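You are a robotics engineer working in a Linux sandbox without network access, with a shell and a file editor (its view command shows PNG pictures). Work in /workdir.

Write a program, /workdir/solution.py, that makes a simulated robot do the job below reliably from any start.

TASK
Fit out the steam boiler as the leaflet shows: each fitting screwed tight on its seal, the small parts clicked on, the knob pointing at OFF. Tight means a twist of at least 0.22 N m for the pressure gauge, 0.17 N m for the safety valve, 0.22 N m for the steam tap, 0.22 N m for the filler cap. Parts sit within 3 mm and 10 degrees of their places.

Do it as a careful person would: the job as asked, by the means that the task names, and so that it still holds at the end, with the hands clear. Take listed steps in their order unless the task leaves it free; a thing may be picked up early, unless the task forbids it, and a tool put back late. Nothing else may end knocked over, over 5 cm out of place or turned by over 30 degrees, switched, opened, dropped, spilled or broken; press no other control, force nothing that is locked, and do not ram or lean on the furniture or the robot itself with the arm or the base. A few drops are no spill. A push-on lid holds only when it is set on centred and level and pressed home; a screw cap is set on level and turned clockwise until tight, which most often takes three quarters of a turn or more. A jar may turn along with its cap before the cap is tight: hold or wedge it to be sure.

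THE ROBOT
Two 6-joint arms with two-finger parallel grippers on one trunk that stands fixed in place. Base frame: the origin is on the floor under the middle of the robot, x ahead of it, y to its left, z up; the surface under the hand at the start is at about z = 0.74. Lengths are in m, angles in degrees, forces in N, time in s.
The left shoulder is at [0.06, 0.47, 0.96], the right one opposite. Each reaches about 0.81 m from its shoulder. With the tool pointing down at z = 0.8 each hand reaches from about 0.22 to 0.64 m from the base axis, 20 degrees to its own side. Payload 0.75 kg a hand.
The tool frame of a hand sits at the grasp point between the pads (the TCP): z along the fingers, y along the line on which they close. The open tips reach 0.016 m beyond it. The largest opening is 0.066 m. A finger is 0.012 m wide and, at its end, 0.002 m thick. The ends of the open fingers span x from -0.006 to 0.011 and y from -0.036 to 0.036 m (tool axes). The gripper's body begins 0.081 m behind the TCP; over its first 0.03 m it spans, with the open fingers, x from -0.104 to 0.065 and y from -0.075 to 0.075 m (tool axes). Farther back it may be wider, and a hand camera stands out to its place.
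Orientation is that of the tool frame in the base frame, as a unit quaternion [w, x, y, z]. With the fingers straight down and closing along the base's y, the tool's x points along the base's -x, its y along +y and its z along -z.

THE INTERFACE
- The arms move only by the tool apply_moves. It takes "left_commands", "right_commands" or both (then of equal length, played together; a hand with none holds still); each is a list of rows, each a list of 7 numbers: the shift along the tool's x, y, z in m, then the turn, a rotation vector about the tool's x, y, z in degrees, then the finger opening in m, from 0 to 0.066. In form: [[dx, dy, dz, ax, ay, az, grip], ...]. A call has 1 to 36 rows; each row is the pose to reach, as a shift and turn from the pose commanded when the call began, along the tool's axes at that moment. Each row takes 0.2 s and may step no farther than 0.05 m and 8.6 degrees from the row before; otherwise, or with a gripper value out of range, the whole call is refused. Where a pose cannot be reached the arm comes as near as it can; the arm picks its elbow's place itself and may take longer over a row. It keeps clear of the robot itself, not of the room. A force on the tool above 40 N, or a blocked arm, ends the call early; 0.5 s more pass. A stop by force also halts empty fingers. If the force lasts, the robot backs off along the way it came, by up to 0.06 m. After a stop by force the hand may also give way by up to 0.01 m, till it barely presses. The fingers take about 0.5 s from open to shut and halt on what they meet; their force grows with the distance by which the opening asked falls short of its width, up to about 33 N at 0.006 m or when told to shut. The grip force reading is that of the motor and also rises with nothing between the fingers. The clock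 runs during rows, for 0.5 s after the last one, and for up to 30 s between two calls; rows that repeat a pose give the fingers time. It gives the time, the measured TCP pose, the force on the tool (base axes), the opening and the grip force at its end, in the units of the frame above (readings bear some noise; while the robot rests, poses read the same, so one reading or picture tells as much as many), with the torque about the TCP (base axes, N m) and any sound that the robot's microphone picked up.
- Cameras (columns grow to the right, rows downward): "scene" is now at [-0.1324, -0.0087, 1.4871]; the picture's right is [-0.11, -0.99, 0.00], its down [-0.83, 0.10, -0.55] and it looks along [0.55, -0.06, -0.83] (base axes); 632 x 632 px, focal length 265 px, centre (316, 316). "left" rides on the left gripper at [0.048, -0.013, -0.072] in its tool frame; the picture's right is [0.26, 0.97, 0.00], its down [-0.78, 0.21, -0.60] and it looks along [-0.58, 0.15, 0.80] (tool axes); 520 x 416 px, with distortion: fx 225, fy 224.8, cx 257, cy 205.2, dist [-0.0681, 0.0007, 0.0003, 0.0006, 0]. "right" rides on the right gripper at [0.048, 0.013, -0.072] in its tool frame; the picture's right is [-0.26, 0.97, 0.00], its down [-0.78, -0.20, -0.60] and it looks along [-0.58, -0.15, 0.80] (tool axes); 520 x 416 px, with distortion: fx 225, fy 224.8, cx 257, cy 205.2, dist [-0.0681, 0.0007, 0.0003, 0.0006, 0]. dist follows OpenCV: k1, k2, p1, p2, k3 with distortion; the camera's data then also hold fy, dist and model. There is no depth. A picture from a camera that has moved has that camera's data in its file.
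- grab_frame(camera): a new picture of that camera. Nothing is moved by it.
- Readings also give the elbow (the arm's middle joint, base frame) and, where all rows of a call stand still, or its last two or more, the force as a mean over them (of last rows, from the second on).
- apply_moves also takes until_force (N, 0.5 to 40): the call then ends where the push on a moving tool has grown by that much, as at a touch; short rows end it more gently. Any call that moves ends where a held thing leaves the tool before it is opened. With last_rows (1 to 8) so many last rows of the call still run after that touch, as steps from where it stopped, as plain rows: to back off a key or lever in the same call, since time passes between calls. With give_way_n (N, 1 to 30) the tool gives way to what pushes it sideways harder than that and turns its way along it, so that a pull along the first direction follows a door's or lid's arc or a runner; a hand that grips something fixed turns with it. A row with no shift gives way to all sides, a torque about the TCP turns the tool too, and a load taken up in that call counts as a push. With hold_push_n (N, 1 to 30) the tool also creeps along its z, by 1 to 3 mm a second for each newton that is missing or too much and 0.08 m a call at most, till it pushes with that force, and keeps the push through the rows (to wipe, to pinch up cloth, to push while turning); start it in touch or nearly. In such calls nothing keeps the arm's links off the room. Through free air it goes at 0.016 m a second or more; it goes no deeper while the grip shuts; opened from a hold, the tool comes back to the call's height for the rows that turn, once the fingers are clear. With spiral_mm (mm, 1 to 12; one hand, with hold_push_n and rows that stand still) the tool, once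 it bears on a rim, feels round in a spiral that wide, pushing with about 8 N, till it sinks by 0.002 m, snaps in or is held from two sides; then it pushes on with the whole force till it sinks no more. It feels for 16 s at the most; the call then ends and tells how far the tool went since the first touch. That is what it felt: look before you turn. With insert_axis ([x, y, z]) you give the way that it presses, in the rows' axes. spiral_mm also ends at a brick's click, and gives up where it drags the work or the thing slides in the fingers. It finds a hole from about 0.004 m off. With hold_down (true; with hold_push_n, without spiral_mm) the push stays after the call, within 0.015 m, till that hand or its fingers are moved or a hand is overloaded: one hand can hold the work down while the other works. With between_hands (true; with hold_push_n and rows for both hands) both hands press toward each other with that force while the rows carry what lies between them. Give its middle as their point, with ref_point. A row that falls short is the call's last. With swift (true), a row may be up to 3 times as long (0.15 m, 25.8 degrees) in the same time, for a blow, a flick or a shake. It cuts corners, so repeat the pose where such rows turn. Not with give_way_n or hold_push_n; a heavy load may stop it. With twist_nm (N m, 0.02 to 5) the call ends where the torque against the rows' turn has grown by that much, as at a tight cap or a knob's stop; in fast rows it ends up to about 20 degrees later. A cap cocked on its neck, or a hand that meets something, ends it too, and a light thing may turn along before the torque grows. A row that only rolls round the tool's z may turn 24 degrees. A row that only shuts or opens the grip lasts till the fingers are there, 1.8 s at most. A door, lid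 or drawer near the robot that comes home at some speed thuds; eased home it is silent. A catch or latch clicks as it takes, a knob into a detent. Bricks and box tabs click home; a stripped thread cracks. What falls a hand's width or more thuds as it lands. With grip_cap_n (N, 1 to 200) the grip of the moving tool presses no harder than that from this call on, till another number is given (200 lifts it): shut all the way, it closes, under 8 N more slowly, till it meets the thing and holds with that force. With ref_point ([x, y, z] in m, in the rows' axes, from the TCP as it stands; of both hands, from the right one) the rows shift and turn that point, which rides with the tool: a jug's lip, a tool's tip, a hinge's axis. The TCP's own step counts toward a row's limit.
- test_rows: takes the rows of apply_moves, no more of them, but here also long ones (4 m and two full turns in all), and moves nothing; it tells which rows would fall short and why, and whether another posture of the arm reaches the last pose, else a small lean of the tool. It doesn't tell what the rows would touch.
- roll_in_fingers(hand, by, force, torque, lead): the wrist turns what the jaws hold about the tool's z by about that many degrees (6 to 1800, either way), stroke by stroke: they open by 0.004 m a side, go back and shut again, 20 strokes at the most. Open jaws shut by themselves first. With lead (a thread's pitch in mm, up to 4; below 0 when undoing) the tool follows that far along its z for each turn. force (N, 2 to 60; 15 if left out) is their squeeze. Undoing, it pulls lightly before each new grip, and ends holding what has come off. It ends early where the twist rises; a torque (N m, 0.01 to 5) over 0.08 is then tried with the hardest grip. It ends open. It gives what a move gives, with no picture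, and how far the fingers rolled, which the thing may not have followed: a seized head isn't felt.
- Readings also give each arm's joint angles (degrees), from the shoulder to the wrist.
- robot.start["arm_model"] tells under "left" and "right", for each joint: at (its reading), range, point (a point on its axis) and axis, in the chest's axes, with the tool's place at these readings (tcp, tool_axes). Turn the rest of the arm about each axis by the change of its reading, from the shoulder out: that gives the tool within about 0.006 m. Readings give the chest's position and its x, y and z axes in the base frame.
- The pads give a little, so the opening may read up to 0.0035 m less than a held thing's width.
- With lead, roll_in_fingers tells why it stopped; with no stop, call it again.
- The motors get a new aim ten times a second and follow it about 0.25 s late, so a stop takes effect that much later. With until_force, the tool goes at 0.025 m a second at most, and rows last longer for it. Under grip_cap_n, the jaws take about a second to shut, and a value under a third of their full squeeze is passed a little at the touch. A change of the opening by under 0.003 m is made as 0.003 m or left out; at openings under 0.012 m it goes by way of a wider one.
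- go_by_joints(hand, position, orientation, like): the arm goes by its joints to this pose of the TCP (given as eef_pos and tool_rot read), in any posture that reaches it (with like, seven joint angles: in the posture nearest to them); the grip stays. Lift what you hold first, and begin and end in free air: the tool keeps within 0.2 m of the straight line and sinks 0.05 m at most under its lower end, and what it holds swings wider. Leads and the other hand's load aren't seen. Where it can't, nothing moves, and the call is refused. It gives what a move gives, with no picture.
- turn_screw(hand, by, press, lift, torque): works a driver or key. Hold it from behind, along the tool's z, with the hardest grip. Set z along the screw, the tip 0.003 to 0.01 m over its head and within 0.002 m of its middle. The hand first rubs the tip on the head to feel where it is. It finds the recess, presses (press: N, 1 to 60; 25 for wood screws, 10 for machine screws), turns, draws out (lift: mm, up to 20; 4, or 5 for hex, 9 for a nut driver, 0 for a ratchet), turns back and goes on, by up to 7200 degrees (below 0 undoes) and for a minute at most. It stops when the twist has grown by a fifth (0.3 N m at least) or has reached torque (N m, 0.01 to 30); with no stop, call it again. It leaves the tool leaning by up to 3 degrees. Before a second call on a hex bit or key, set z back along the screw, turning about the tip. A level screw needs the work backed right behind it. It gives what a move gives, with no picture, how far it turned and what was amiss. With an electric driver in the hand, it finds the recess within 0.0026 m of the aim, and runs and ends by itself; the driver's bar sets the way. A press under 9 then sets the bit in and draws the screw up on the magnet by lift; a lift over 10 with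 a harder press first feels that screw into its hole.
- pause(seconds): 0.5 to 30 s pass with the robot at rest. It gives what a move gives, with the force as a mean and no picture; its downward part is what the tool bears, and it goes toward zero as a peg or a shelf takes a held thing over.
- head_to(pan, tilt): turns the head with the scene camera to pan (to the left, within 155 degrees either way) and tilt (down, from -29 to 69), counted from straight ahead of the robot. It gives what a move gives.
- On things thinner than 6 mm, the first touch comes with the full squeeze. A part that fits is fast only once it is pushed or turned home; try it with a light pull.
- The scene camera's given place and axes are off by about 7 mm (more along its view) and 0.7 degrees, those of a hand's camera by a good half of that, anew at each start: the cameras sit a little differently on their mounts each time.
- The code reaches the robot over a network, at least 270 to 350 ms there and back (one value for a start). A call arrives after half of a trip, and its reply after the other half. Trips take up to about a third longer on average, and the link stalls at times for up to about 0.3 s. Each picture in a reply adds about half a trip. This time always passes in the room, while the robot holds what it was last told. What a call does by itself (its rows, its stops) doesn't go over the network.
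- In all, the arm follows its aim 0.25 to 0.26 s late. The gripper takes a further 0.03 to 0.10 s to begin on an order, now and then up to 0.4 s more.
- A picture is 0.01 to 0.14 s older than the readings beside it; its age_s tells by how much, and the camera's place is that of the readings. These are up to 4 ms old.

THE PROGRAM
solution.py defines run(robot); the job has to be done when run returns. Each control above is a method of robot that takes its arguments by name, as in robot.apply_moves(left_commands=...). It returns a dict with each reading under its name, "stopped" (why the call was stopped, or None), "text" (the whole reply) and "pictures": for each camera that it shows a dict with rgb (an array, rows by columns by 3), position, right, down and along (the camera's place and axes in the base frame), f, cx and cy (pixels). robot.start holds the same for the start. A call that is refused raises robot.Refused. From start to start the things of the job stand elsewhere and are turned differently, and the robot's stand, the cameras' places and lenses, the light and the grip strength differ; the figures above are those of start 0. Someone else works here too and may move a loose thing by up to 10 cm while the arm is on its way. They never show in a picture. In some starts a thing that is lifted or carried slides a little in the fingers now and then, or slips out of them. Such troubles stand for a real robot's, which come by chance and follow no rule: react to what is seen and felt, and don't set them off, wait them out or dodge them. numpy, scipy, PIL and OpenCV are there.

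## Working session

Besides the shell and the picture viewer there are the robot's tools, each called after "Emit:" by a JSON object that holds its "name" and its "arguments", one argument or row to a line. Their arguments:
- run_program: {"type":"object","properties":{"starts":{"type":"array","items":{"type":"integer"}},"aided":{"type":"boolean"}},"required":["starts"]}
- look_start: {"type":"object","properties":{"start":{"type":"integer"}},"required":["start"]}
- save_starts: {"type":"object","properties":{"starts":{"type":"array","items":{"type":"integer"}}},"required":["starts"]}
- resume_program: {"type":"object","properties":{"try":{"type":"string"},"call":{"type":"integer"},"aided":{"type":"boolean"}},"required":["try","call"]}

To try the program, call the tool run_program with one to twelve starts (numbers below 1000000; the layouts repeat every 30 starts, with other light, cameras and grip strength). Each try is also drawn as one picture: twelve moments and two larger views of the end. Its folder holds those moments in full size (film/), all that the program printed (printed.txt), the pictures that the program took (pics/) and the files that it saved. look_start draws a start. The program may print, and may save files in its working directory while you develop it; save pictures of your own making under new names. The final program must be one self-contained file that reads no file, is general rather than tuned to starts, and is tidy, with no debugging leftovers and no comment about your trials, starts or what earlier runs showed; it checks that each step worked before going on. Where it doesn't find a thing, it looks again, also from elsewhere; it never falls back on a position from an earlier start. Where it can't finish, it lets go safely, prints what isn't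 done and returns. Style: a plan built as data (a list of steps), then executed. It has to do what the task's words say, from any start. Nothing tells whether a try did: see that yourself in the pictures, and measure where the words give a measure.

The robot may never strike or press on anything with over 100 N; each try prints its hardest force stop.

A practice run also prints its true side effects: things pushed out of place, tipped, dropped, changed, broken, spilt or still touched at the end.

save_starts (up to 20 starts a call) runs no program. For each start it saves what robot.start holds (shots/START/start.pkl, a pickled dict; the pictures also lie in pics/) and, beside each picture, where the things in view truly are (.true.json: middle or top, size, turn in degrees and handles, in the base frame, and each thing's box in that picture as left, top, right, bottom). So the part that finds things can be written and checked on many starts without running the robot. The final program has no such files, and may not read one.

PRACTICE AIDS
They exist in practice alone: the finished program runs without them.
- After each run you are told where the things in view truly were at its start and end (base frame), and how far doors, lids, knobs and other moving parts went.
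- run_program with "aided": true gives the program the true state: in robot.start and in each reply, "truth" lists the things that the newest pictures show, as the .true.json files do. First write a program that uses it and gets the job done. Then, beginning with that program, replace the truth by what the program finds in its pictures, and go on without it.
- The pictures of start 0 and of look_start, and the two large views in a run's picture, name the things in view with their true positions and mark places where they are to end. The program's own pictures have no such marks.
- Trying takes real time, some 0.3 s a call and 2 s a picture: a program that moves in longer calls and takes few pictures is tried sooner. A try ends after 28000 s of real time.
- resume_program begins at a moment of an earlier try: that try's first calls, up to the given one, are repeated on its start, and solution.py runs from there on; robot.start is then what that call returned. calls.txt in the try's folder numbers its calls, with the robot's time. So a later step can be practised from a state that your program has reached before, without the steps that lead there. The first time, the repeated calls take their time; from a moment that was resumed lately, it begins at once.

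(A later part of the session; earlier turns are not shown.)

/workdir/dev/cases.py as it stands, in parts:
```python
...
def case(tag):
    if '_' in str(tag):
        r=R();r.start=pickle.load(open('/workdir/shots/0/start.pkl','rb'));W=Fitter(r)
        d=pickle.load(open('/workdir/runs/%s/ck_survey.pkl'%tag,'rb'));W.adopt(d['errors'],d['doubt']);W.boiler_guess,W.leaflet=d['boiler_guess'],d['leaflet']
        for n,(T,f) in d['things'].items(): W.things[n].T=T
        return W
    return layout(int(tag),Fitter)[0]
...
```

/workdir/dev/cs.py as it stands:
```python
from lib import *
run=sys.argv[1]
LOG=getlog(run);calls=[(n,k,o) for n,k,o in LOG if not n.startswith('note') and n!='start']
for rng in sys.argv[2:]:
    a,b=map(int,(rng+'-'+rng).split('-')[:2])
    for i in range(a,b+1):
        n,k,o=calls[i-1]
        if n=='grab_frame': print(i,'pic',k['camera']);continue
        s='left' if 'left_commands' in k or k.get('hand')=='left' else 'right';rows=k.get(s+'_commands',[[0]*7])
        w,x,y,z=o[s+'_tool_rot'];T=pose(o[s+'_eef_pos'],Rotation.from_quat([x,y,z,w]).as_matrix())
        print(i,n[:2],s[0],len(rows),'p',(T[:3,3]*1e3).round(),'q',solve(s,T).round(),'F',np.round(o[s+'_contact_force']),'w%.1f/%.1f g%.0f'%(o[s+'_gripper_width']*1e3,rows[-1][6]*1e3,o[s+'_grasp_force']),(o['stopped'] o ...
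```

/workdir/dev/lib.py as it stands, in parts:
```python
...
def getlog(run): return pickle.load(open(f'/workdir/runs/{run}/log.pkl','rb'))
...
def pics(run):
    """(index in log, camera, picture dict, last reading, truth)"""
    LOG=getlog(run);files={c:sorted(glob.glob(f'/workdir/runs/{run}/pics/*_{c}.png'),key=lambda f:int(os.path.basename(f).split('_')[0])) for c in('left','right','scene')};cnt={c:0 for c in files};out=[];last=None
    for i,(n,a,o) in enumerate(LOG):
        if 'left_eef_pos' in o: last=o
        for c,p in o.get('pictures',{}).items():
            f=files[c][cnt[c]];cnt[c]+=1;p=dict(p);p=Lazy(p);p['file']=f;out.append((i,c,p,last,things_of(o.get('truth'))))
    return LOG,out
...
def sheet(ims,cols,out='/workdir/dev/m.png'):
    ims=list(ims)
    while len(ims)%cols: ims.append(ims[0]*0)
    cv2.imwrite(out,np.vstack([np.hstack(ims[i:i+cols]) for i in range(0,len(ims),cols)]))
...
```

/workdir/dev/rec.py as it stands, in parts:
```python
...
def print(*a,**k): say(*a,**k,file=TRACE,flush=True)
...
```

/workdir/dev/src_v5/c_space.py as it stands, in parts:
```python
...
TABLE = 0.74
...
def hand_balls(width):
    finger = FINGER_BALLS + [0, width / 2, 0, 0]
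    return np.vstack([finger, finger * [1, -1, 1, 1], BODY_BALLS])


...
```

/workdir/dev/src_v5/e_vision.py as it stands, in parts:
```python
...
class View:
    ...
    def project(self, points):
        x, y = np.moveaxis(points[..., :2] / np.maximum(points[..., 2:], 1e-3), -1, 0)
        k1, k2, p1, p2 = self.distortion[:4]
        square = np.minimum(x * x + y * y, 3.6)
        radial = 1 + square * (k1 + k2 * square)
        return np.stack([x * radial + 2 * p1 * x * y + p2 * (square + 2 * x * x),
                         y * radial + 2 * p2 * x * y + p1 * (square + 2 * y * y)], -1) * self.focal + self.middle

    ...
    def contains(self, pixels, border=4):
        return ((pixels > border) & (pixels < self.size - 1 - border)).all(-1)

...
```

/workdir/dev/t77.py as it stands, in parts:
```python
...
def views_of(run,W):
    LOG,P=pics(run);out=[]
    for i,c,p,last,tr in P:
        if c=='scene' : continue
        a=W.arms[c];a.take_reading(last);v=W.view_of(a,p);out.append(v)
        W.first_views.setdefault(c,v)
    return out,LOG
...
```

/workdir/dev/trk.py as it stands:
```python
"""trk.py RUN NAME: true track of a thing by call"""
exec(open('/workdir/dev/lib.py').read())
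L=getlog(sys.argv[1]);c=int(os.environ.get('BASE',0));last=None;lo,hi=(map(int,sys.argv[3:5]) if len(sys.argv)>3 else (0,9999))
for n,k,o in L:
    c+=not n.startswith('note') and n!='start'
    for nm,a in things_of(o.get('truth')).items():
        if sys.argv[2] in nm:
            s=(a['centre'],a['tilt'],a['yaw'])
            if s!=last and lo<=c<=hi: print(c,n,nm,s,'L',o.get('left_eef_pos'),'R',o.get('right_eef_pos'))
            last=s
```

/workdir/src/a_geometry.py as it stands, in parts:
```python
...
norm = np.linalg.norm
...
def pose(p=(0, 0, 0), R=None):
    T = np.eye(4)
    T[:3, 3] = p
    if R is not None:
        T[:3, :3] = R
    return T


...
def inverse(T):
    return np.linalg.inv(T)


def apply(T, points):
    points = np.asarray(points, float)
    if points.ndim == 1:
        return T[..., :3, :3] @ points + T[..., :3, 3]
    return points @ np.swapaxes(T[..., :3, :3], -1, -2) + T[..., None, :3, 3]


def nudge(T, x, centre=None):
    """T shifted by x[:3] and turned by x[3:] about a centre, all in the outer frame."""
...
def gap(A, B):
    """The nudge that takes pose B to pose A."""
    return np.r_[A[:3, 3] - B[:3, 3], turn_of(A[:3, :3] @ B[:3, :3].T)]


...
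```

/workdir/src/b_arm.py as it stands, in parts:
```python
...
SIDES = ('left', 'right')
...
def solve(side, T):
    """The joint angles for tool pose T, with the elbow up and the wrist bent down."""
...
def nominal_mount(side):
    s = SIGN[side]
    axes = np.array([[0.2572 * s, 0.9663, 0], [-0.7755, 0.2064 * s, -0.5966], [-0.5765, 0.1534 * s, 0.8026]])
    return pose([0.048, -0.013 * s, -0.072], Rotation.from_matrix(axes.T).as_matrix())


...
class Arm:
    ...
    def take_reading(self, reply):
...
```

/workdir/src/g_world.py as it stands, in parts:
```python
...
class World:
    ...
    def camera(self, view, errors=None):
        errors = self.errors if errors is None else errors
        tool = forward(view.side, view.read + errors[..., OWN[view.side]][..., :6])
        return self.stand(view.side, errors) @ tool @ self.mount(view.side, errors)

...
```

```bash
cd /workdir; python3 dev/cs.py 071_start71 153-161 190-196 224-232 | cut -c1-150; echo; python3 dev/trk.py 071_start78 "black seal" 188 292 | cut -c1-120; python3 dev/trk.py 071_start78 "seal board" 188 292 | cut -c1-120;  python3 dev/cs.py 071_start78 195-203| cut -c1-150
```

```text
153 ap l 6 p [425. 248. 784.] q [-37.  29. 107.  21.  40. 106.] F [ 4. -2.  6.] w63.0/63.3 g0 
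154 pic left
155 ap l 3 p [424. 248. 775.] q [-37.  30. 107.  20.  40. 106.] F [-4.  1.  5.] w63.0/63.3 g0 
156 ap l 1 p [424. 250. 771.] q [-37.  31. 107.  20.  39. 106.] F [-7.  3.  6.] w63.0/63.3 g0 
157 ap l 1 p [425. 250. 768.] q [-37.  31. 107.  20.  39. 106.] F [-5.  2.  4.] w63.0/63.3 g0 
158 ap l 1 p [426. 249. 768.] q [-37.  31. 107.  21.  38. 106.] F [-4.  4.  4.] w63.0/63.3 g0 
159 ap l 2 p [428. 250. 768.] q [-37.  31. 107.  21.  38. 105.] F [-1.  2.  5.] w52.9/53.3 g0 
160 ap l 2 p [427. 250. 768.] q [-37.  31. 107.  21.  38. 105.] F [-4.  2.  3.] w51.0/49.3 g7 
161 ap l 17 p [426. 251. 781.] q [-37.  30. 107.  20.  41. 107.] F [ 1. -0.  1.] w50.2/49.3 g4 in row 9 (left hand): the held thing left the tool; the
190 ap l 1 p [427. 249. 773.] q [-37.  30. 107.  21.  38. 106.] F [ 3. -2.  5.] w65.5/63.3 g0 
191 ap l 1 p [426. 249. 768.] q [-37.  31. 107.  21.  38. 105.] F [ 2. -1.  6.] w65.5/63.3 g0 
192 ap l 2 p [426. 250. 768.] q [-37.  31. 107.  21.  38. 105.] F [ 2. -3.  5.] w53.6/53.3 g0 
193 ap l 2 p [426. 250. 768.] q [-37.  31. 107.  21.  38. 105.] F [-3.  4.  4.] w50.0/48.7 g4 
194 ap l 17 p [424. 250. 780.] q [-37.  29. 107.  20.  40. 106.] F [ 0.  0. -1.] w48.7/48.7 g0 in row 9 (left hand): the held thing left the tool; the
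195 go l 1 p [424. 250. 780.] q [-37.  29. 107.  21.  40. 106.] F [ 4. -3. -2.] w49.6/0.0 g4 
196 ap l 8 p [422. 251. 792.] q [-37.  28. 107.  19.  42. 108.] F [-0. -0. -0.] w48.5/48.7 g0 in row 4 (left hand): the held thing left the tool; the 
224 ap l 1 p [420. 252. 771.] q [-37.  30. 109.  21.  38. 105.] F [-4.  3.  6.] w63.0/63.3 g0 
225 ap l 1 p [420. 252. 769.] q [-37.  30. 108.  21.  38. 105.] F [-7.  6.  5.] w63.0/63.3 g0 
226 ap l 1 p [421. 251. 769.] q [-37.  30. 108.  21.  38. 105.] F [-9.  8.  4.] w63.0/63.3 g0 
227 ap l 1 p [422. 250. 769.] q [-37.  31. 108.  21.  38. 105.] F [-10.   8.   4.] w63.0/63.3 g0 
228 ap l 2 p [424. 249. 769.] q [-37.  31. 108.  21.  38. 105.] F [-2.  2.  4.] w52.9/53.3 g0 
229 ap l 2 p [424. 249. 769.] q [-37.  31. 108.  22.  38. 104.] F [-6.  5.  4.] w49.3/48.1 g5 
230 ap l 17 p [422. 250. 782.] q [-37.  29. 108.  20.  40. 106.] F [-0. -0.  0.] w48.1/48.1 g0 in row 9 (left hand): the held thing left the tool; the
231 go l 1 p [422. 251. 782.] q [-37.  29. 108.  20.  40. 106.] F [ 5. -4. -1.] w48.1/0.0 g0 
232 ap l 8 p [423. 248. 808.] q [-37.  26. 107.  18.  44. 109.] F [ -1.   1. -10.] w48.1/48.1 g0 

200 apply_moves black seal ([0.584, 0.194, 0.764], 0, -88.0) L [0.5781, 0.1881, 0.7668] R [0.2934, -0.4237, 1.0589]
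202 apply_moves black seal ([0.58, 0.197, 0.764], 0, -88.0) L [0.5753, 0.1889, 0.8045] R [0.2933, -0.4238, 1.0589]
233 apply_moves black seal ([0.581, 0.196, 0.764], 0, -88.0) L [0.5787, 0.2001, 0.7675] R [0.2935, -0.424, 1.059]
234 apply_moves black seal ([0.578, 0.196, 0.764], 0, -87.0) L [0.5757, 0.2018, 0.7807] R [0.2935, -0.424, 1.059]
236 apply_moves black seal ([0.579, 0.196, 0.764], 0, -87.0) L [0.5779, 0.2008, 0.8027] R [0.2935, -0.424, 1.059]
269 apply_moves black seal ([0.579, 0.196, 0.764], 1, -87.0) L [0.5768, 0.1995, 0.7674] R [0.2936, -0.4239, 1.0591]
270 apply_moves black seal ([0.578, 0.196, 0.769], 4, -85.0) L [0.5757, 0.2006, 0.7804] R [0.2936, -0.4239, 1.0591]
271 go_by_joints black seal ([0.577, 0.196, 0.768], 4, -85.0) L [0.575, 0.2006, 0.7805] R [0.2936, -0.4239, 1.0591]
272 apply_moves black seal ([0.578, 0.196, 0.764], 0, -85.0) L [0.575, 0.2005, 0.7886] R [0.2936, -0.4239, 1.0591]
200 apply_moves seal board ([0.548, 0.227, 0.754], 0, -88.0) L [0.5781, 0.1881, 0.7668] R [0.2934, -0.4237, 1.0589]
202 apply_moves seal board ([0.545, 0.229, 0.754], 0, -88.0) L [0.5753, 0.1889, 0.8045] R [0.2933, -0.4238, 1.0589]
234 apply_moves seal board ([0.543, 0.23, 0.754], 0, -88.0) L [0.5757, 0.2018, 0.7807] R [0.2935, -0.424, 1.059]
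236 apply_moves seal board ([0.542, 0.229, 0.754], 0, -87.0) L [0.5779, 0.2008, 0.8027] R [0.2935, -0.424, 1.059]
270 apply_moves seal board ([0.542, 0.23, 0.754], 0, -87.0) L [0.5757, 0.2006, 0.7804] R [0.2936, -0.4239, 1.0591]
195 ap l 1 p [575. 190. 767.] q [-34.  51.  68.  24.  47. 114.] F [-12.   9.   7.] w62.9/63.3 g0 
196 ap l 1 p [575. 190. 767.] q [-34.  51.  68.  23.  47. 114.] F [-16.  11.   4.] w62.9/63.3 g0 
197 ap l 1 p [577. 188. 767.] q [-34.  52.  68.  24.  47. 114.] F [-14.  11.   5.] w62.9/63.3 g0 
198 ap l 1 p [577. 188. 767.] q [-34.  52.  68.  23.  47. 115.] F [-2.  2.  4.] w62.9/63.3 g0 
199 ap l 1 p [577. 187. 767.] q [-34.  52.  68.  23.  47. 115.] F [ 8. -7.  6.] w63.2/63.3 g0 
200 ap l 2 p [578. 188. 767.] q [-34.  52.  68.  24.  46. 114.] F [ 12. -10.   7.] w53.7/53.3 g2 
201 ap l 2 p [578. 188. 767.] q [-34.  52.  68.  24.  46. 114.] F [ 4. -4.  5.] w50.0/49.3 g1 
202 ap l 20 p [575. 189. 804.] q [-34.  47.  68.  22.  50. 117.] F [ 5. -4. -8.] w49.3/49.3 g0 
203 pic left
```

```bash
cd /workdir; cut -c1-170 runs/071_start61/trace.txt | grep -v "^  File\|^    " | head -70; ls runs/071_start61/film
```

```text
ck survey 63
missing ['steam tap']
== ready safety valve t178 c63
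== ready steam tap t178 c63
  escape steam tap c72 t202 [638. -54. 758.] tilt 94 [0.631, -0.042, 0.751] y135.0 t95 n5 None
 plan safety valve c74 cost 2.0 right hold 2 final True tilts 47 47
  escape steam tap c87 t232 [638. -54. 758.] tilt 94 [0.631, -0.042, 0.751] y135.0 t95 n5 4.4 right rake way -60 h21
   shove c91 err [ -6.4  -4.2 -13.2  -1.1   1.5   0.3] q [33. 66. 36. 20. 44.  9.] F [-7. -5.  5.] w24.1
   shove c92 err [-3.1  0.2 -7.3 -0.4  0.7  0.3] q [29. 66. 35. 23. 44.  4.] F [-2.  1. -6.] w24.1
  escape steam tap c94 t254 [645. -66. 751.] tilt 95 [0.642, -0.056, 0.751] y129.0 t95 n7 3.5 right rake way -45 h19
   shove c98 err [-5.1 -2.1 -8.5 -0.6  1.4 -0.3] q [29. 61. 50. 26. 36. 40.] F [-24. -13.   4.] w24.1
   shove c99 err [-2.1  3.5 -0.3  0.   0.5  0.3] q [26. 64. 42. 27. 41. 38.] F [-11.  -4.   4.] w24.1
  escape steam tap c107 t281 [664. -82. 760.] tilt 94 [0.655, -0.067, 0.751] y140.0 t95 n11 2.2 right rake way -15 h11
   shove c111 err [-5.4 -3.4 -5.  -0.8  1.2 -0. ] q [ 28.  53.  68.  22.  32. 123.] F [-12.  -5.   5.] w24.1
   shove c112 err [-3.4  0.6 -6.2 -0.5  0.6  0.7] q [ 26.  59.  56.  21.  38. 122.] F [-24. -10.   5.] w24.1
!! 124 stopped in row 1 (right hand): the force on the tool passed its limit at 41 N (the reading
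 plan steam tap c127 cost 5.4 right hold 1 final True tilts 47 40
!! 144 stopped in row 5 (right hand): the force on the tool passed its limit at 40 N (the reading
steam tap, try 1: the right arm was stopped: stopped in row 5 (right hand): the force on the tool passed its limit at 40 N (the readings are from after the stop); the com
!! 149 stopped in row 6 (right hand): the force on the tool passed its limit at 40 N (the reading
steam tap, try 2: the right arm was stopped: stopped in row 6 (right hand): the force on the tool passed its limit at 40 N (the readings are from after the stop); the com
!! 154 stopped in row 6 (right hand): the force on the tool passed its limit at 40 N (the reading
steam tap, try 3: the right arm was stopped: stopped in row 6 (right hand): the force on the tool passed its limit at 40 N (the readings are from after the stop); the com
FAILED ready steam tap
!! 159 stopped in row 5 (right hand): the force on the tool passed its limit at 40 N (the reading
Traceback (most recent call last):
<run_path>.Trouble: the right arm was stopped: stopped in row 5 (right hand): the force on the tool passed its limit at 40 N (the readings are from after the stop); the c

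== ready pressure gauge t396 c159
== ready green lens t396 c159
== ready red lens t396 c159
== ready blue stopper t396 c159
== ready heat knob t396 c159
== ready strainer t396 c159
== ready filler cap t396 c159
== black seal t396 c159
 plan black seal c159 cost 0.7 left hold 0 final True tilts 0 0
  touch c211 err [-0.1 -0.3 -3.6 -0.1 -0.1 -0.1] w 49.2 [0.454, 0.154, 0.872] y-178.0 t1 
  seat c214 [ 0.4  0.3 24. ] tilt 18.4 head 6 [0.453, 0.156, 0.867] y-177.0 t17
  push c254 n8 f24 left 1.2 click 0 l lean 1 [-0.2  0.4] 0
  seat c257 [0.2 0.  4.1] tilt 1.4 head 4 [0.453, 0.155, 0.847] y-179.0 t0
ck black_seal 257
== red seal t516 c257
 plan red seal c257 cost 1.0 left hold 0 final True tilts 30 30
  touch c292 err [ 0.7 -1.1 -1.1 -0.3 -0.1 -0.6] w 26.3 [0.546, 0.054, 0.863] y164.0 t3 
  seat c295 [ 0.5 -0.8 19.3] tilt 1.2 head -15 [0.546, 0.054, 0.862] y164.0 t6
  push c326 n11 f24 left 1.1 click 0 l lean 30 [-0.4  0.1] 0
  seat c329 [ 0.3 -0.3  3.5] tilt 0.6 head -16 [0.545, 0.055, 0.847] y165.0 t0
ck red_seal 329
== blue seal t616 c329
 plan blue seal c329 cost 0.4 left hold 0 final True tilts 15 15
  touch c381 err [-0.8  0.2 -1.4  0.2  0.2  0. ] w 22.9 [0.544, 0.155, 0.862] y159.0 t2 
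  seat c384 [-0.6  0.2 19.6] tilt 0.5 head -16 [0.544, 0.155, 0.862] y159.0 t2
  push c413 n11 f24 left 1.2 click 0 l lean 23 [-0.6  0.2] 0
  seat c416 [-0.1  0.1  4.2] tilt 0.4 head -16 [0.545, 0.155, 0.847] y159.0 t0
ck blue_seal 416
== strainer t733 c416
 plan strainer c416 cost 0.1 left hold 0 final True tilts 0 0
  in c454 err [ 0.3 -0.7  0.3 -0.4 -0.2  0.3] w 3.0 [0.453, 0.154, 0.868] y179.0 t0 
ck strainer 457
== filler cap t787 c457
 plan filler cap c457 cost 2.3 right hold 0 final False tilts 22 23
 plan filler cap c481 cost 0.0 left hold 0 final True tilts 0 0
  touch c508 err [ 0.8 -0.9 17.8  0.  -0.   0.1] w 47.7 [0.454, 0.155, 0.895] y-155.0 t2 
  rub n1 0.1,1.8,-2.5
  MISS c510 err [-0.   0.  15.2  0.3 -0.1  0.1] w 47.7 [0.451, 0.156, 0.892] y-155.0 t2 
  in c534 err [ 0.7 -0.9  2.1 -0.4 -0.6  0.1] w 47.7 [0.453, 0.155, 0.878] y-155.0 t0 
  strokes c550 left 285 lean 0
  turn 285 g19 M 0.15-0.15 f0 0.876] y-77.0 t0 
  turn 285 g19 M 0.12-0.13 f0 0.875] y-2.0 t0 
00_0s.png
01_24s.png
02_71s.png
03_102s.png
04_186s.png
05_239s.png
06_342s.png
07_433s.png
08_593s.png
09_733s.png
10_958s.png
11_1056s.png
```

```bash
cd /workdir; cat dev/lib.py | head -40; cat dev/cases.py; cat > dev/t81.py <<'E'
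from lib import *
import glob
for r in sorted(glob.glob('/workdir/runs/071_start*'))[:12]:
    L=getlog(r.split('/')[-1]);s=L[0][2]
    out=[]
    for side in SIDES:
        w,x,y,z=s[side+'_tool_rot'];T=pose(s[side+'_eef_pos'],Rotation.from_quat([x,y,z,w]).as_matrix())
        p=s['pictures'][side];C=pose(p['position'],np.array([p['right'],p['down'],p['along']]).T)
        out.append((gap(inverse(T)@C,nominal_mount(side))*[1e3,1e3,1e3,1,1,1]).round(2))
    print(r[-2:],*out)
E
cd dev; python3 t81.py
```

```text
import os;os.environ['OMP_NUM_THREADS']=os.environ['OPENBLAS_NUM_THREADS']='1'
import sys,glob,pickle,json,time
exec(''.join(open(f).read() for f in sorted(glob.glob('/workdir/src/[a-y]_*.py'))))
np.set_printoptions(precision=2,suppress=True,linewidth=200)
def getlog(run): return pickle.load(open(f'/workdir/runs/{run}/log.pkl','rb'))
def things_of(t): return {a['name']:a for a in (t.get('things',[]) if isinstance(t,dict) else t or [])}
class Lazy(dict):
    def __missing__(s,k):
        if k=='rgb': return cv2.imread(s['file'])[:,:,::-1].copy()
        raise KeyError(k)
def pics(run):
    """(index in log, camera, picture dict, last reading, truth)"""
    LOG=getlog(run);files={c:sorted(glob.glob(f'/workdir/runs/{run}/pics/*_{c}.png'),key=lambda f:int(os.path.basename(f).split('_')[0])) for c in('left','right','scene')};cnt={c:0 for c in files};out=[];last=None
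    for i,(n,a,o) in enumerate(LOG):
        if 'left_eef_pos' in o: last=o
        for c,p in o.get('pictures',{}).items():
            f=files[c][cnt[c]];cnt[c]+=1;p=dict(p);p=Lazy(p);p['file']=f;out.append((i,c,p,last,things_of(o.get('truth'))))
    return LOG,out
def overlay(v,outs,scale=3,crop=True,size=256,flip=True):
    im=cv2.resize(v.rgb[:,:,::-1].copy(),None,fx=scale,fy=scale,interpolation=cv2.INTER_CUBIC);U=[]
    for o in outs:
        if not o.count: continue
        uv=v.project(o.points);U.append(uv)
        for p,g in zip(uv,o.weight*(np.abs(o.offset)<0.8)): cv2.circle(im,tuple(np.round(((p+0.5)*scale-0.5)*8).astype(int)),7,(255,255,0) if g>0.25 else (255,0,255),-1,cv2.LINE_AA,3)
    if crop and U:
        U=np.vstack(U);a,b=U.min(0),U.max(0);m=((a+b)/2*scale).astype(int)+900;r=min(int(max((b-a).max(),20)*scale*.62),890);im=cv2.copyMakeBorder(im,900,900,900,900,0)[m[1]-r:m[1]+r,m[0]-r:m[0]+r]
    if crop: im=cv2.resize(im,(size,size),interpolation=cv2.INTER_AREA)
    return np.ascontiguousarray(im[::-1,::-1] if flip else im)
def sheet(ims,cols,out='/workdir/dev/m.png'):
    ims=list(ims)
    while len(ims)%cols: ims.append(ims[0]*0)
    cv2.imwrite(out,np.vstack([np.hstack(ims[i:i+cols]) for i in range(0,len(ims),cols)]))
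def scatter(panels,cols=3,size=(380,260),out='/tmp/m.png'):
    ims=[]
    for title,x,y in panels:
        im=np.full((size[1],size[0],3),255,np.uint8);x,y=np.asarray(x,float),np.asarray(y,float);lo=np.array([x.min(),y.min()]);hi=np.array([x.max(),y.max()])+1e-9
        f=lambda a,b:(int(10+(a-lo[0])/(hi[0]-lo[0])*(size[0]-20)),int(size[1]-10-(b-lo[1])/(hi[1]-lo[1])*(size[1]-35)))
        cv2.line(im,f(lo[0],0),f(hi[0],0),(200,200,200));cv2.line(im,f(0,lo[1]),f(0,hi[1]),(200,200,200))
        for a,b in zip(x,y): cv2.circle(im,f(a,b),2,(160,0,0),-1)
        cv2.putText(im,'%s x[%.2f %.2f] y[%.2f %.2f]'%(title,lo[0],hi[0],lo[1],hi[1]),(3,14),0,.42,(0,0,0),1);cv2.rectangle(im,(0,0),(size[0]-1,size[1]-1),(0,0,0));ims.append(im)
from lay import *
def case(tag):
    if '_' in str(tag):
        r=R();r.start=pickle.load(open('/workdir/shots/0/start.pkl','rb'));W=Fitter(r)
        d=pickle.load(open('/workdir/runs/%s/ck_survey.pkl'%tag,'rb'));W.adopt(d['errors'],d['doubt']);W.boiler_guess,W.leaflet=d['boiler_guess'],d['leaflet']
        for n,(T,f) in d['things'].items(): W.things[n].T=T
        return W
    return layout(int(tag),Fitter)[0]
COL={RED:(0,0,255),GREEN:(0,160,0),BLUE:(255,0,0),BRASS:(0,170,220),STEEL:(150,150,150),BLACK:(0,0,0),PALE:(200,120,200),WOOD:(150,200,230)}
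def draw(W,title='',mark=(),size=(500,260),k=380):
    im=np.full((size[1],size[0],3),255,np.uint8)
    f=lambda p:np.c_[size[0]/2-p[:,1]*k,size[1]-(p[:,0]-.2)*k].round().astype(np.int32)
    for b in [LEAFLET_BULK.moved(W.leaflet)]+[x.moved(W.boiler) for x in BOILER_BULKS]: cv2.polylines(im,[cv2.convexHull(f(b.surface()))],True,(90,90,90))
    for th in W.placed():
        for b in th.bulks: cv2.fillPoly(im,[cv2.convexHull(f(b.moved(th.T).surface()))],COL[th.colour])
    for n in mark: cv2.circle(im,tuple(f(W.things[n].centre[None])[0].tolist()),17,(255,0,255),1)
    for s in SIDES:
        for r in(.6,.7): cv2.circle(im,tuple(f(SHOULDER[s][None])[0].tolist()),int(r*k),(210,210,210))
    cv2.putText(im,title,(3,14),0,.42,(0,0,0),1);cv2.rectangle(im,(0,0),(size[0]-1,size[1]-1),0);return im
37 [-0.41 -0.32  0.36 -0.03 -0.01 -0.11] [-0.85 -0.92 -0.1  -0.1   0.04 -0.15]
60 [-0.31 -0.32  0.36 -0.03  0.07  0.04] [-0.77 -0.68  0.18  0.13  0.15 -0.12]
61 [-0.57 -0.38  0.45 -0.07  0.05  0.09] [-0.45 -0.5  -0.33 -0.02 -0.04 -0.03]
64 [ 0.05 -0.32  0.37 -0.06  0.02  0.02] [-0.65 -0.27  0.02  0.05 -0.05 -0.09]
65 [-0.18 -0.47  0.29 -0.12 -0.03 -0.02] [-0.55 -0.38 -0.13  0.01 -0.08 -0.13]
69 [-0.28 -0.47  0.39 -0.04  0.04 -0.02] [-0.82 -0.38 -0.13  0.11 -0.03 -0.18]
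70 [ 0.09 -0.32  0.57 -0.04 -0.04 -0.01] [-0.95 -0.53  0.15  0.01  0.09 -0.07]
71 [-0.12 -0.14  0.22  0.01  0.    0.06] [-0.6  -0.24 -0.01  0.05  0.04 -0.05]
74 [-0.13 -0.47  0.3  -0.06  0.   -0.02] [-0.72 -0.43  0.25 -0.03 -0.08 -0.04]
76 [-0.47  0.18 -0.02 -0.18  0.01  0.04] [-0.84 -0.46 -0.07 -0.13  0.05 -0.16]
78 [-0.43 -0.14  0.52  0.06 -0.04  0.06] [-1.63 -0.71  1.34  0.08  0.04 -0.12]
79 [-0.15 -0.76  0.4  -0.09 -0.01  0.04] [-0.62 -0.32 -0.15  0.05 -0.03 -0.1 ]
```

```bash
cd /workdir/dev; cat > t81.py <<'E'
from lib import *
import glob
D={s:[] for s in SIDES};Q={s:[] for s in SIDES}
for r in sorted(glob.glob('/workdir/runs/071_start*'))[:12]:
    L=getlog(r.split('/')[-1]);last=None
    for n,k,o in L:
        if 'left_eef_pos' in o: last=o
        for side,p in o.get('pictures',{}).items():
            if side=='scene': continue
            w,x,y,z=last[side+'_tool_rot'];T=pose(last[side+'_eef_pos'],Rotation.from_quat([x,y,z,w]).as_matrix())
            C=pose(p['position'],Rotation.from_matrix(np.array([p['right'],p['down'],p['along']]).T).as_matrix())
            D[side].append(gap(inverse(T)@C,nominal_mount(side)));Q[side].append((T,C,last[side+'_joint angles']))
for s in SIDES:
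    d=np.array(D[s]);m=np.median(d,0);print(s,(m*[1e3,1e3,1e3,1,1,1]).round(3),(np.median(np.abs(d-m),0)*1.48*[1e3,1e3,1e3,1,1,1]).round(2))
    M=nudge(nominal_mount(s),m)
    qc=np.array([solve(s,C@inverse(M)) for T,C,j in Q[s]]);qt=np.array([solve(s,T) for T,C,j in Q[s]])
    for nm,q in (('cam',qc),('tool',qt)):
        print(nm,np.abs(np.exp(2j*np.pi*q/(360/4096)).mean(0)).round(2))
    print('diff sd',(np.median(np.abs(qc-qt),0)*1.48).round(3))
E
python3 t81.py; cd ..; python3 dev/cs.py 071_start61 136-150 | cut -c1-140
```

```text
left [-0.19 -0.28  0.44  0.01 -0.    0.04] [0.28 0.28 0.4  0.1  0.09 0.09]
cam [0.02 0.02 0.08 0.01 0.02 0.04]
tool [0.04 0.05 0.02 0.02 0.05 0.04]
diff sd [0.04 0.08 0.12 0.13 0.15 0.13]
right [-0.72 -0.54  0.09  0.    0.01 -0.1 ] [0.41 0.4  0.51 0.1  0.09 0.1 ]
cam [0.05 0.   0.03 0.04 0.01 0.09]
tool [0.05 0.01 0.05 0.06 0.05 0.03]
diff sd [0.05 0.1  0.17 0.14 0.17 0.15]
136 ap r 1 p [ 678. -109.  776.] q [ 25.  66.  48.  48.  25. -99.] F [-6. -3.  9.] w41.8/41.5 g0 
137 ap r 1 p [ 678. -109.  776.] q [ 25.  66.  48.  48.  25. -99.] F [-2. -1.  9.] w41.8/41.5 g0 
138 ap r 1 p [ 679. -109.  776.] q [ 25.  66.  48.  49.  25. -99.] F [7. 1. 8.] w41.8/41.5 g0 
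139 ap r 2 p [ 679. -109.  775.] q [  25.   66.   48.   49.   25. -100.] F [-12.  -6.  11.] w27.4/0.0 g32 
140 ap r 15 p [ 675. -110.  801.] q [ 25.  62.  50.  45.  27. -95.] F [ 22.   9. -13.] w27.4/0.0 g33 
141 pic right
142 ap r 27 p [ 461. -447.  807.] q [-18.  57.  78.  50. 105. -64.] F [-14.   4.   6.] w27.4/0.0 g33 
143 pic right
144 ap r 5 p [ 465. -448.  799.] q [-18.  61.  73.  50. 107. -59.] F [14. -5. -1.] w27.4/0.0 g33 in row 5 (right hand): the force on the too
145 ap r 1 p [ 465. -447.  799.] q [-18.  61.  74.  50. 107. -60.] F [15. -5. -2.] w27.4/0.0 g32 
146 ap r 10 p [ 460. -447.  832.] q [-18.  55.  78.  51. 108. -58.] F [ 16.  -4. -13.] w27.4/0.0 g33 
147 go r 1 p [ 460. -447.  832.] q [-18.  55.  78.  50. 108. -58.] F [ 1. -2. -2.] w27.4/0.0 g33 
148 ap r 1 p [ 461. -447.  807.] q [-18.  59.  76.  50. 107. -62.] F [-15.   6.   6.] w27.4/0.0 g33 
149 ap r 6 p [ 465. -447.  799.] q [-18.  61.  74.  51. 107. -60.] F [ 0. -0.  4.] w27.4/0.0 g33 in row 6 (right hand): the force on the too
150 ap r 1 p [ 465. -447.  799.] q [-18.  61.  74.  51. 107. -60.] F [ 0. -1.  4.] w27.4/0.0 g34 
```

View /workdir/runs/071_start61/film/06_342s.png

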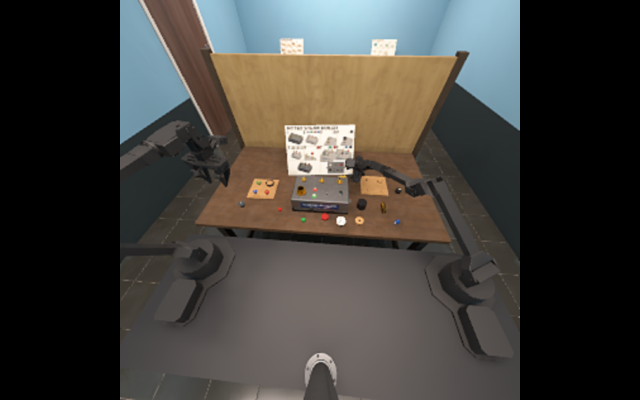

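```bash
cd /workdir/dev; cat > t82.py <<'E'
from lib import *
import glob
M={'left':nudge(nominal_mount('left'),[-.19e-3,-.28e-3,.44e-3,.01,0,.04]),'right':nudge(nominal_mount('right'),[-.72e-3,-.54e-3,.09e-3,0,.01,-.1])}
X=[];Y=[];RR=[]
for r in sorted(glob.glob('/workdir/runs/071_start*'))[:12]:
    L=getlog(r.split('/')[-1]);last=None;prev=None;pend=None
    for n,k,o in L:
        if 'left_eef_pos' in o:
            last=o
            if pend:
                side,T,Tc=pend;pend=None
                if side+'_commands' not in k and k.get('hand')!=side:
                    w,x,y,z=o[side+'_tool_rot'];T2=pose(o[side+'_eef_pos'],Rotation.from_quat([x,y,z,w]).as_matrix());RR.append((gap(Tc,T)[:3]*1e3,gap(T2,T)[:3]*1e3))
        for side,p in o.get('pictures',{}).items():
            if side=='scene': continue
            w,x,y,z=last[side+'_tool_rot'];T=pose(last[side+'_eef_pos'],Rotation.from_quat([x,y,z,w]).as_matrix())
            C=pose(p['position'],Rotation.from_matrix(np.array([p['right'],p['down'],p['along']]).T).as_matrix())
            Tc=C@inverse(M[side]);d=gap(Tc@pose([0,0,.03]),T@pose([0,0,.03]))[:3];pend=(side,T,Tc)
        if n=='note:fit' and k['kind']=='boiler':
            cur=(k['q'],k['T'][:3].copy(),d,k['side'])
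            if prev and prev[3]==cur[3] and np.abs(prev[0]-cur[0]).max()<6: X.append(cur[2]-prev[2]);Y.append(cur[1]-prev[1])
            prev=cur
X,Y=np.array(X)*1e3,np.array(Y)*1e3;print(len(X))
for i in range(3):
    ok=np.abs(Y[:,i])<3;a=np.polyfit(X[ok,i],Y[ok,i],1);print(i,a,'sd x %.2f y %.2f resid %.2f'%(X[ok,i].std(),Y[ok,i].std(),(Y[ok,i]+X[ok,i]).std()))
print(len(RR));print(np.array(RR)[:12].reshape(-1,6))
E
python3 t82.py; cat > t83.py <<'E'
from cases import *
W=case('071_start61');a=W.arms['right']
L=getlog('071_start61');calls=[(n,k,o) for n,k,o in L if not n.startswith('note') and n!='start']
o=calls[143][2];a.take_reading(o);T=a.tool;print(T.round(3),a.q)
b=apply(T,hand_balls(.027)[:,:3]);h=b[:,2]-hand_balls(.027)[:,3]-TABLE;i=np.argsort(h)[:4];print(hand_balls(.027)[i]*1e3,h[i]*1e3,b[i])
for n,k,o in L:
    if n=='note:fit' and k['name']=='steam tap' and k['kind']=='hand': print(k['merit'],k['in_hand'].round(3),k['T'][:3,3],k['T'][:3,2])
E
python3 t83.py; python3 trk.py 071_start61 "steam tap" 130 160 | cut -c1-100
```

```text
205
0 [-0.71  0.  ] sd x 0.32 y 0.32 resid 0.24
1 [-0.77 -0.  ] sd x 0.34 y 0.33 resid 0.21
2 [-0.73  0.03] sd x 0.66 y 0.61 resid 0.41
2
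[[-0.14 -0.26  0.12  0.    0.    0.  ]
 [ 0.31 -0.58  0.17  0.1  -0.4   0.1 ]]
[[-0.88 -0.15 -0.46  0.45]
 [-0.48  0.21  0.85 -0.45]
 [-0.03  0.97 -0.25  0.79]
 [ 0.    0.    0.    1.  ]] [-17.59  61.65  73.32  45.51 108.33 -60.32]
[[ 16.   -62.   -97.    19.  ]
 [-16.   -62.   -97.    19.  ]
 [ 16.   -41.33 -97.    19.  ]
 [ 29.   -45.09 -52.     2.72]] [-1.81 -0.85 18.18 19.1 ] [[ 0.49 -0.55  0.76]
 [ 0.52 -0.54  0.76]
 [ 0.49 -0.55  0.78]
 [ 0.46 -0.52  0.76]]
0.4670708125036316 [[-0.1  -0.7  -0.7   0.01]
 [ 0.99 -0.14  0.01 -0.  ]
 [-0.1  -0.69  0.71  0.01]
 [ 0.    0.    0.    1.  ]] [ 0.68 -0.11  0.78] [0.11 0.99 0.08]
0.431391623117141 [[-0.03 -0.55 -0.84  0.01]
 [ 1.   -0.03 -0.01 -0.  ]
 [-0.02 -0.84  0.55  0.01]
 [ 0.    0.    0.    1.  ]] [ 0.43 -0.44  0.8 ] [ 0.51  0.86 -0.08]
130 apply_moves steam tap ([0.674, -0.067, 0.752], 90, 177.0) L [0.2859, 0.4268, 1.062] R [0.6808, -
132 apply_moves steam tap ([0.675, -0.065, 0.751], 95, -178.0) L [0.2859, 0.4268, 1.062] R [0.6771, 
139 apply_moves steam tap ([0.676, -0.063, 0.754], 84, 171.0) L [0.286, 0.4268, 1.062] R [0.6792, -0
140 apply_moves steam tap ([0.672, -0.064, 0.779], 85, 172.0) L [0.286, 0.4268, 1.062] R [0.675, -0.
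142 apply_moves steam tap ([0.452, -0.406, 0.8], 95, 135.0) L [0.286, 0.4268, 1.062] R [0.4607, -0.4
143 grab_frame steam tap ([0.452, -0.406, 0.799], 95, 136.0) L None R None
144 apply_moves steam tap ([0.456, -0.406, 0.792], 97, 125.0) L [0.286, 0.4268, 1.062] R [0.4649, -0
146 apply_moves steam tap ([0.451, -0.405, 0.825], 97, 125.0) L [0.286, 0.4268, 1.062] R [0.4598, -0
148 apply_moves steam tap ([0.452, -0.406, 0.8], 95, 133.0) L [0.286, 0.4268, 1.062] R [0.4614, -0.4
149 apply_moves steam tap ([0.456, -0.406, 0.792], 97, 127.0) L [0.286, 0.4268, 1.062] R [0.4649, -0
151 apply_moves steam tap ([0.452, -0.405, 0.826], 97, 125.0) L [0.286, 0.4268, 1.062] R [0.4601, -0
152 go_by_joints steam tap ([0.451, -0.405, 0.826], 97, 125.0) L [0.286, 0.4268, 1.062] R [0.4597, -
153 apply_moves steam tap ([0.453, -0.406, 0.8], 95, 133.0) L [0.286, 0.4268, 1.062] R [0.4618, -0.4
154 apply_moves steam tap ([0.456, -0.406, 0.792], 97, 126.0) L [0.286, 0.4268, 1.0621] R [0.4651, -
156 apply_moves steam tap ([0.451, -0.405, 0.825], 97, 126.0) L [0.286, 0.4268, 1.0621] R [0.4599, -
158 apply_moves steam tap ([0.453, -0.406, 0.8], 95, 133.0) L [0.286, 0.4268, 1.0621] R [0.4616, -0.
159 apply_moves steam tap ([0.456, -0.406, 0.792], 97, 125.0) L [0.286, 0.4268, 1.0621] R [0.4647, -
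```

```bash
cd /workdir/dev; cat t77.py | head -30; grep -n "gauge" ../runs/071_start78/trace.txt ../runs/071_start64/trace.txt| cut -c1-170 | head -30; cat > t84.py <<'E'
from lib import *
ims=[]
for run in ('071_start78','071_start64','071_start70'):
    L,P=pics(run);c=[]
    for i,cam,p,last,tr in P:
        g=tr.get('pressure gauge')
        if cam=='scene' or not g or 'box' not in g: continue
        b=g['box'];c.append((g['tilt']>30,b[2]-b[0],i,p,b))
    for tilted in (True,False):
        cc=[x for x in c if x[0]==tilted and min(x[4][:2])>2 and x[4][2]<518 and x[4][3]<414]
        for _,w,i,p,b in sorted(cc,key=lambda x:-x[1])[:6 if tilted else 2]:
            m=np.array([(b[0]+b[2])/2,(b[1]+b[3])/2]);k=200/(max(b[2]-b[0],b[3]-b[1])*1.3)
            ims.append(cv2.warpAffine(p['rgb'][:,:,::-1].copy(),np.array([[k,0,100-k*m[0]],[0,k,100-k*m[1]]]),(200,200),flags=cv2.INTER_CUBIC))
print(len(ims),g)
if ims: sheet(ims,6,'/tmp/m.png')
E
python3 t84.py
```

```text
from cases import *
def views_of(run,W):
    LOG,P=pics(run);out=[]
    for i,c,p,last,tr in P:
        if c=='scene' : continue
        a=W.arms[c];a.take_reading(last);v=W.view_of(a,p);out.append(v)
        W.first_views.setdefault(c,v)
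    return out,LOG
if __name__=='__main__':
  for run in sorted(os.path.basename(x) for x in glob.glob('/workdir/runs/070_*'))[int(sys.argv[1])::2]:
    W=case(run);views,LOG=views_of(run,W);tru={}
    for n,k,o in LOG: tru.update(things_of(o.get('truth')))
    o=[]
    for n,th in W.things.items():
        if len(th.tilts)<2: continue
        b=[Backdrop(v,W.bodies(v,[th])) for v in views if W.coverage([v],th.centre[None],.2)[0]>.05];xy=th.centre[:2]
        m=[W.try_at(th,th.resting(t,*xy,W.floor(xy)),b)[0] for t in th.tilts]
        k=np.argmin(np.abs(np.array(th.tilts)-tru[TN(n)]['tilt']))
        d=m[k]-max(m[:k]+m[k+1:])
        if d<.12 or k: o.append('%s(%d) %s'%(n,k,np.round(m,2)))
    print(run,'; '.join(o),flush=True)
../runs/071_start78/trace.txt:5:== ready pressure gauge t115 c49
../runs/071_start78/trace.txt:6:  escape pressure gauge c49 t115 [ 650. -143.  763.] tilt 0 [0.646, -0.15, 0.762] y100.0 t0 n5 None
../runs/071_start78/trace.txt:8:  escape pressure gauge c65 t177 [ 650. -143.  763.] tilt 0 [0.646, -0.15, 0.762] y100.0 t0 n5 4.2 right rake way -60 h31
../runs/071_start78/trace.txt:11:  escape pressure gauge c76 t204 [ 666. -167.  763.] tilt 0 [0.66, -0.174, 0.762] y95.0 t0 n9 3.4 right rake way -30 h31
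../runs/071_start78/trace.txt:14:  escape pressure gauge c89 t229 [ 696. -179.  763.] tilt 0 [0.691, -0.186, 0.762] y93.0 t0 n11 2.5 right rake way -15 h16
../runs/071_start78/trace.txt:17:pressure gauge, try 1: the pressure gauge is nowhere to be seen
../runs/071_start78/trace.txt:18:FAILED ready pressure gauge
../runs/071_start78/trace.txt:45:END t1158 cpu 244 c468 ready pressure gauge FAILED; black seal FAILED; green seal FAILED
../runs/071_start64/trace.txt:5:== ready pressure gauge t102 c46
../runs/071_start64/trace.txt:6:  escape pressure gauge c46 t102 [618.  38. 762.] tilt 6 [0.621, 0.038, 0.762] y136.0 t0 n3 None
../runs/071_start64/trace.txt:9:  escape pressure gauge c84 t203 [618.  38. 762.] tilt 6 [0.621, 0.038, 0.762] y136.0 t0 n3 7.4 left rake way 90 h40
../runs/071_start64/trace.txt:12:  escape pressure gauge c102 t241 [623.  60. 757.] tilt 55 [0.626, 0.059, 0.76] y151.0 t63 n1 7.1 left rake way 45 h46
../runs/071_start64/trace.txt:15:pressure gauge, try 1: the pressure gauge is nowhere to be seen
../runs/071_start64/trace.txt:16:FAILED ready pressure gauge
../runs/071_start64/trace.txt:48:END t890 cpu 169 c395 ready pressure gauge FAILED; ready red lens FAILED; ready blue stopper +1; black seal +1
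0 {'name': 'pressure gauge', 'centre': [0.592, 0.012, 0.762], 'size': [0.05, 0.05, 0.045], 'yaw': -103.0, 'tilt': 0, 'foot_top_z': [0.74, 0.785]}
```

```bash
cd /workdir/dev; cat > t84.py <<'E'
from cases import *
from t77 import views_of
ims=[]
for run in ('071_start78','071_start64'):
    W=case(run);V,L=views_of(run,W);_,P=pics(run);P=[p for p in P if p[1]!='scene'];c=[]
    for j,(v,(i,cam,p,last,tr)) in enumerate(zip(V,P)):
        g=tr.get('pressure gauge')
        if not g: continue
        loc=apply(inverse(W.camera(v)),g['centre']);uv=v.project(loc)
        if v.contains(uv,15) and loc[2]>0: c.append((g['tilt']>30,norm(loc),j,v,uv,g))
    for tilted in (True,False):
        for _,d,j,v,m,g in sorted([x for x in c if x[0]==tilted],key=lambda x:x[1])[:7 if tilted else 2]:
            k=200/(225*.09/d);im=cv2.warpAffine(v.rgb[:,:,::-1].copy(),np.array([[k,0,100-k*m[0]],[0,k,100-k*m[1]]]),(200,200),flags=cv2.INTER_CUBIC)
            cv2.putText(im,'%d %.2f t%d'%(j,d,g['tilt']),(3,14),0,.5,(255,255,255),1);ims.append(im)
    print(g)
sheet(ims,6,'/tmp/m.png')
E
python3 t84.py
```

```text
{'name': 'pressure gauge', 'centre': [0.66, -0.174, 0.762], 'size': [0.05, 0.05, 0.045], 'yaw': 95.0, 'tilt': 0, 'foot_top_z': [0.74, 0.785]}
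{'name': 'pressure gauge', 'centre': [0.621, 0.038, 0.762], 'size': [0.05, 0.05, 0.045], 'yaw': 136.0, 'tilt': 0, 'foot_top_z': [0.74, 0.785]}
```

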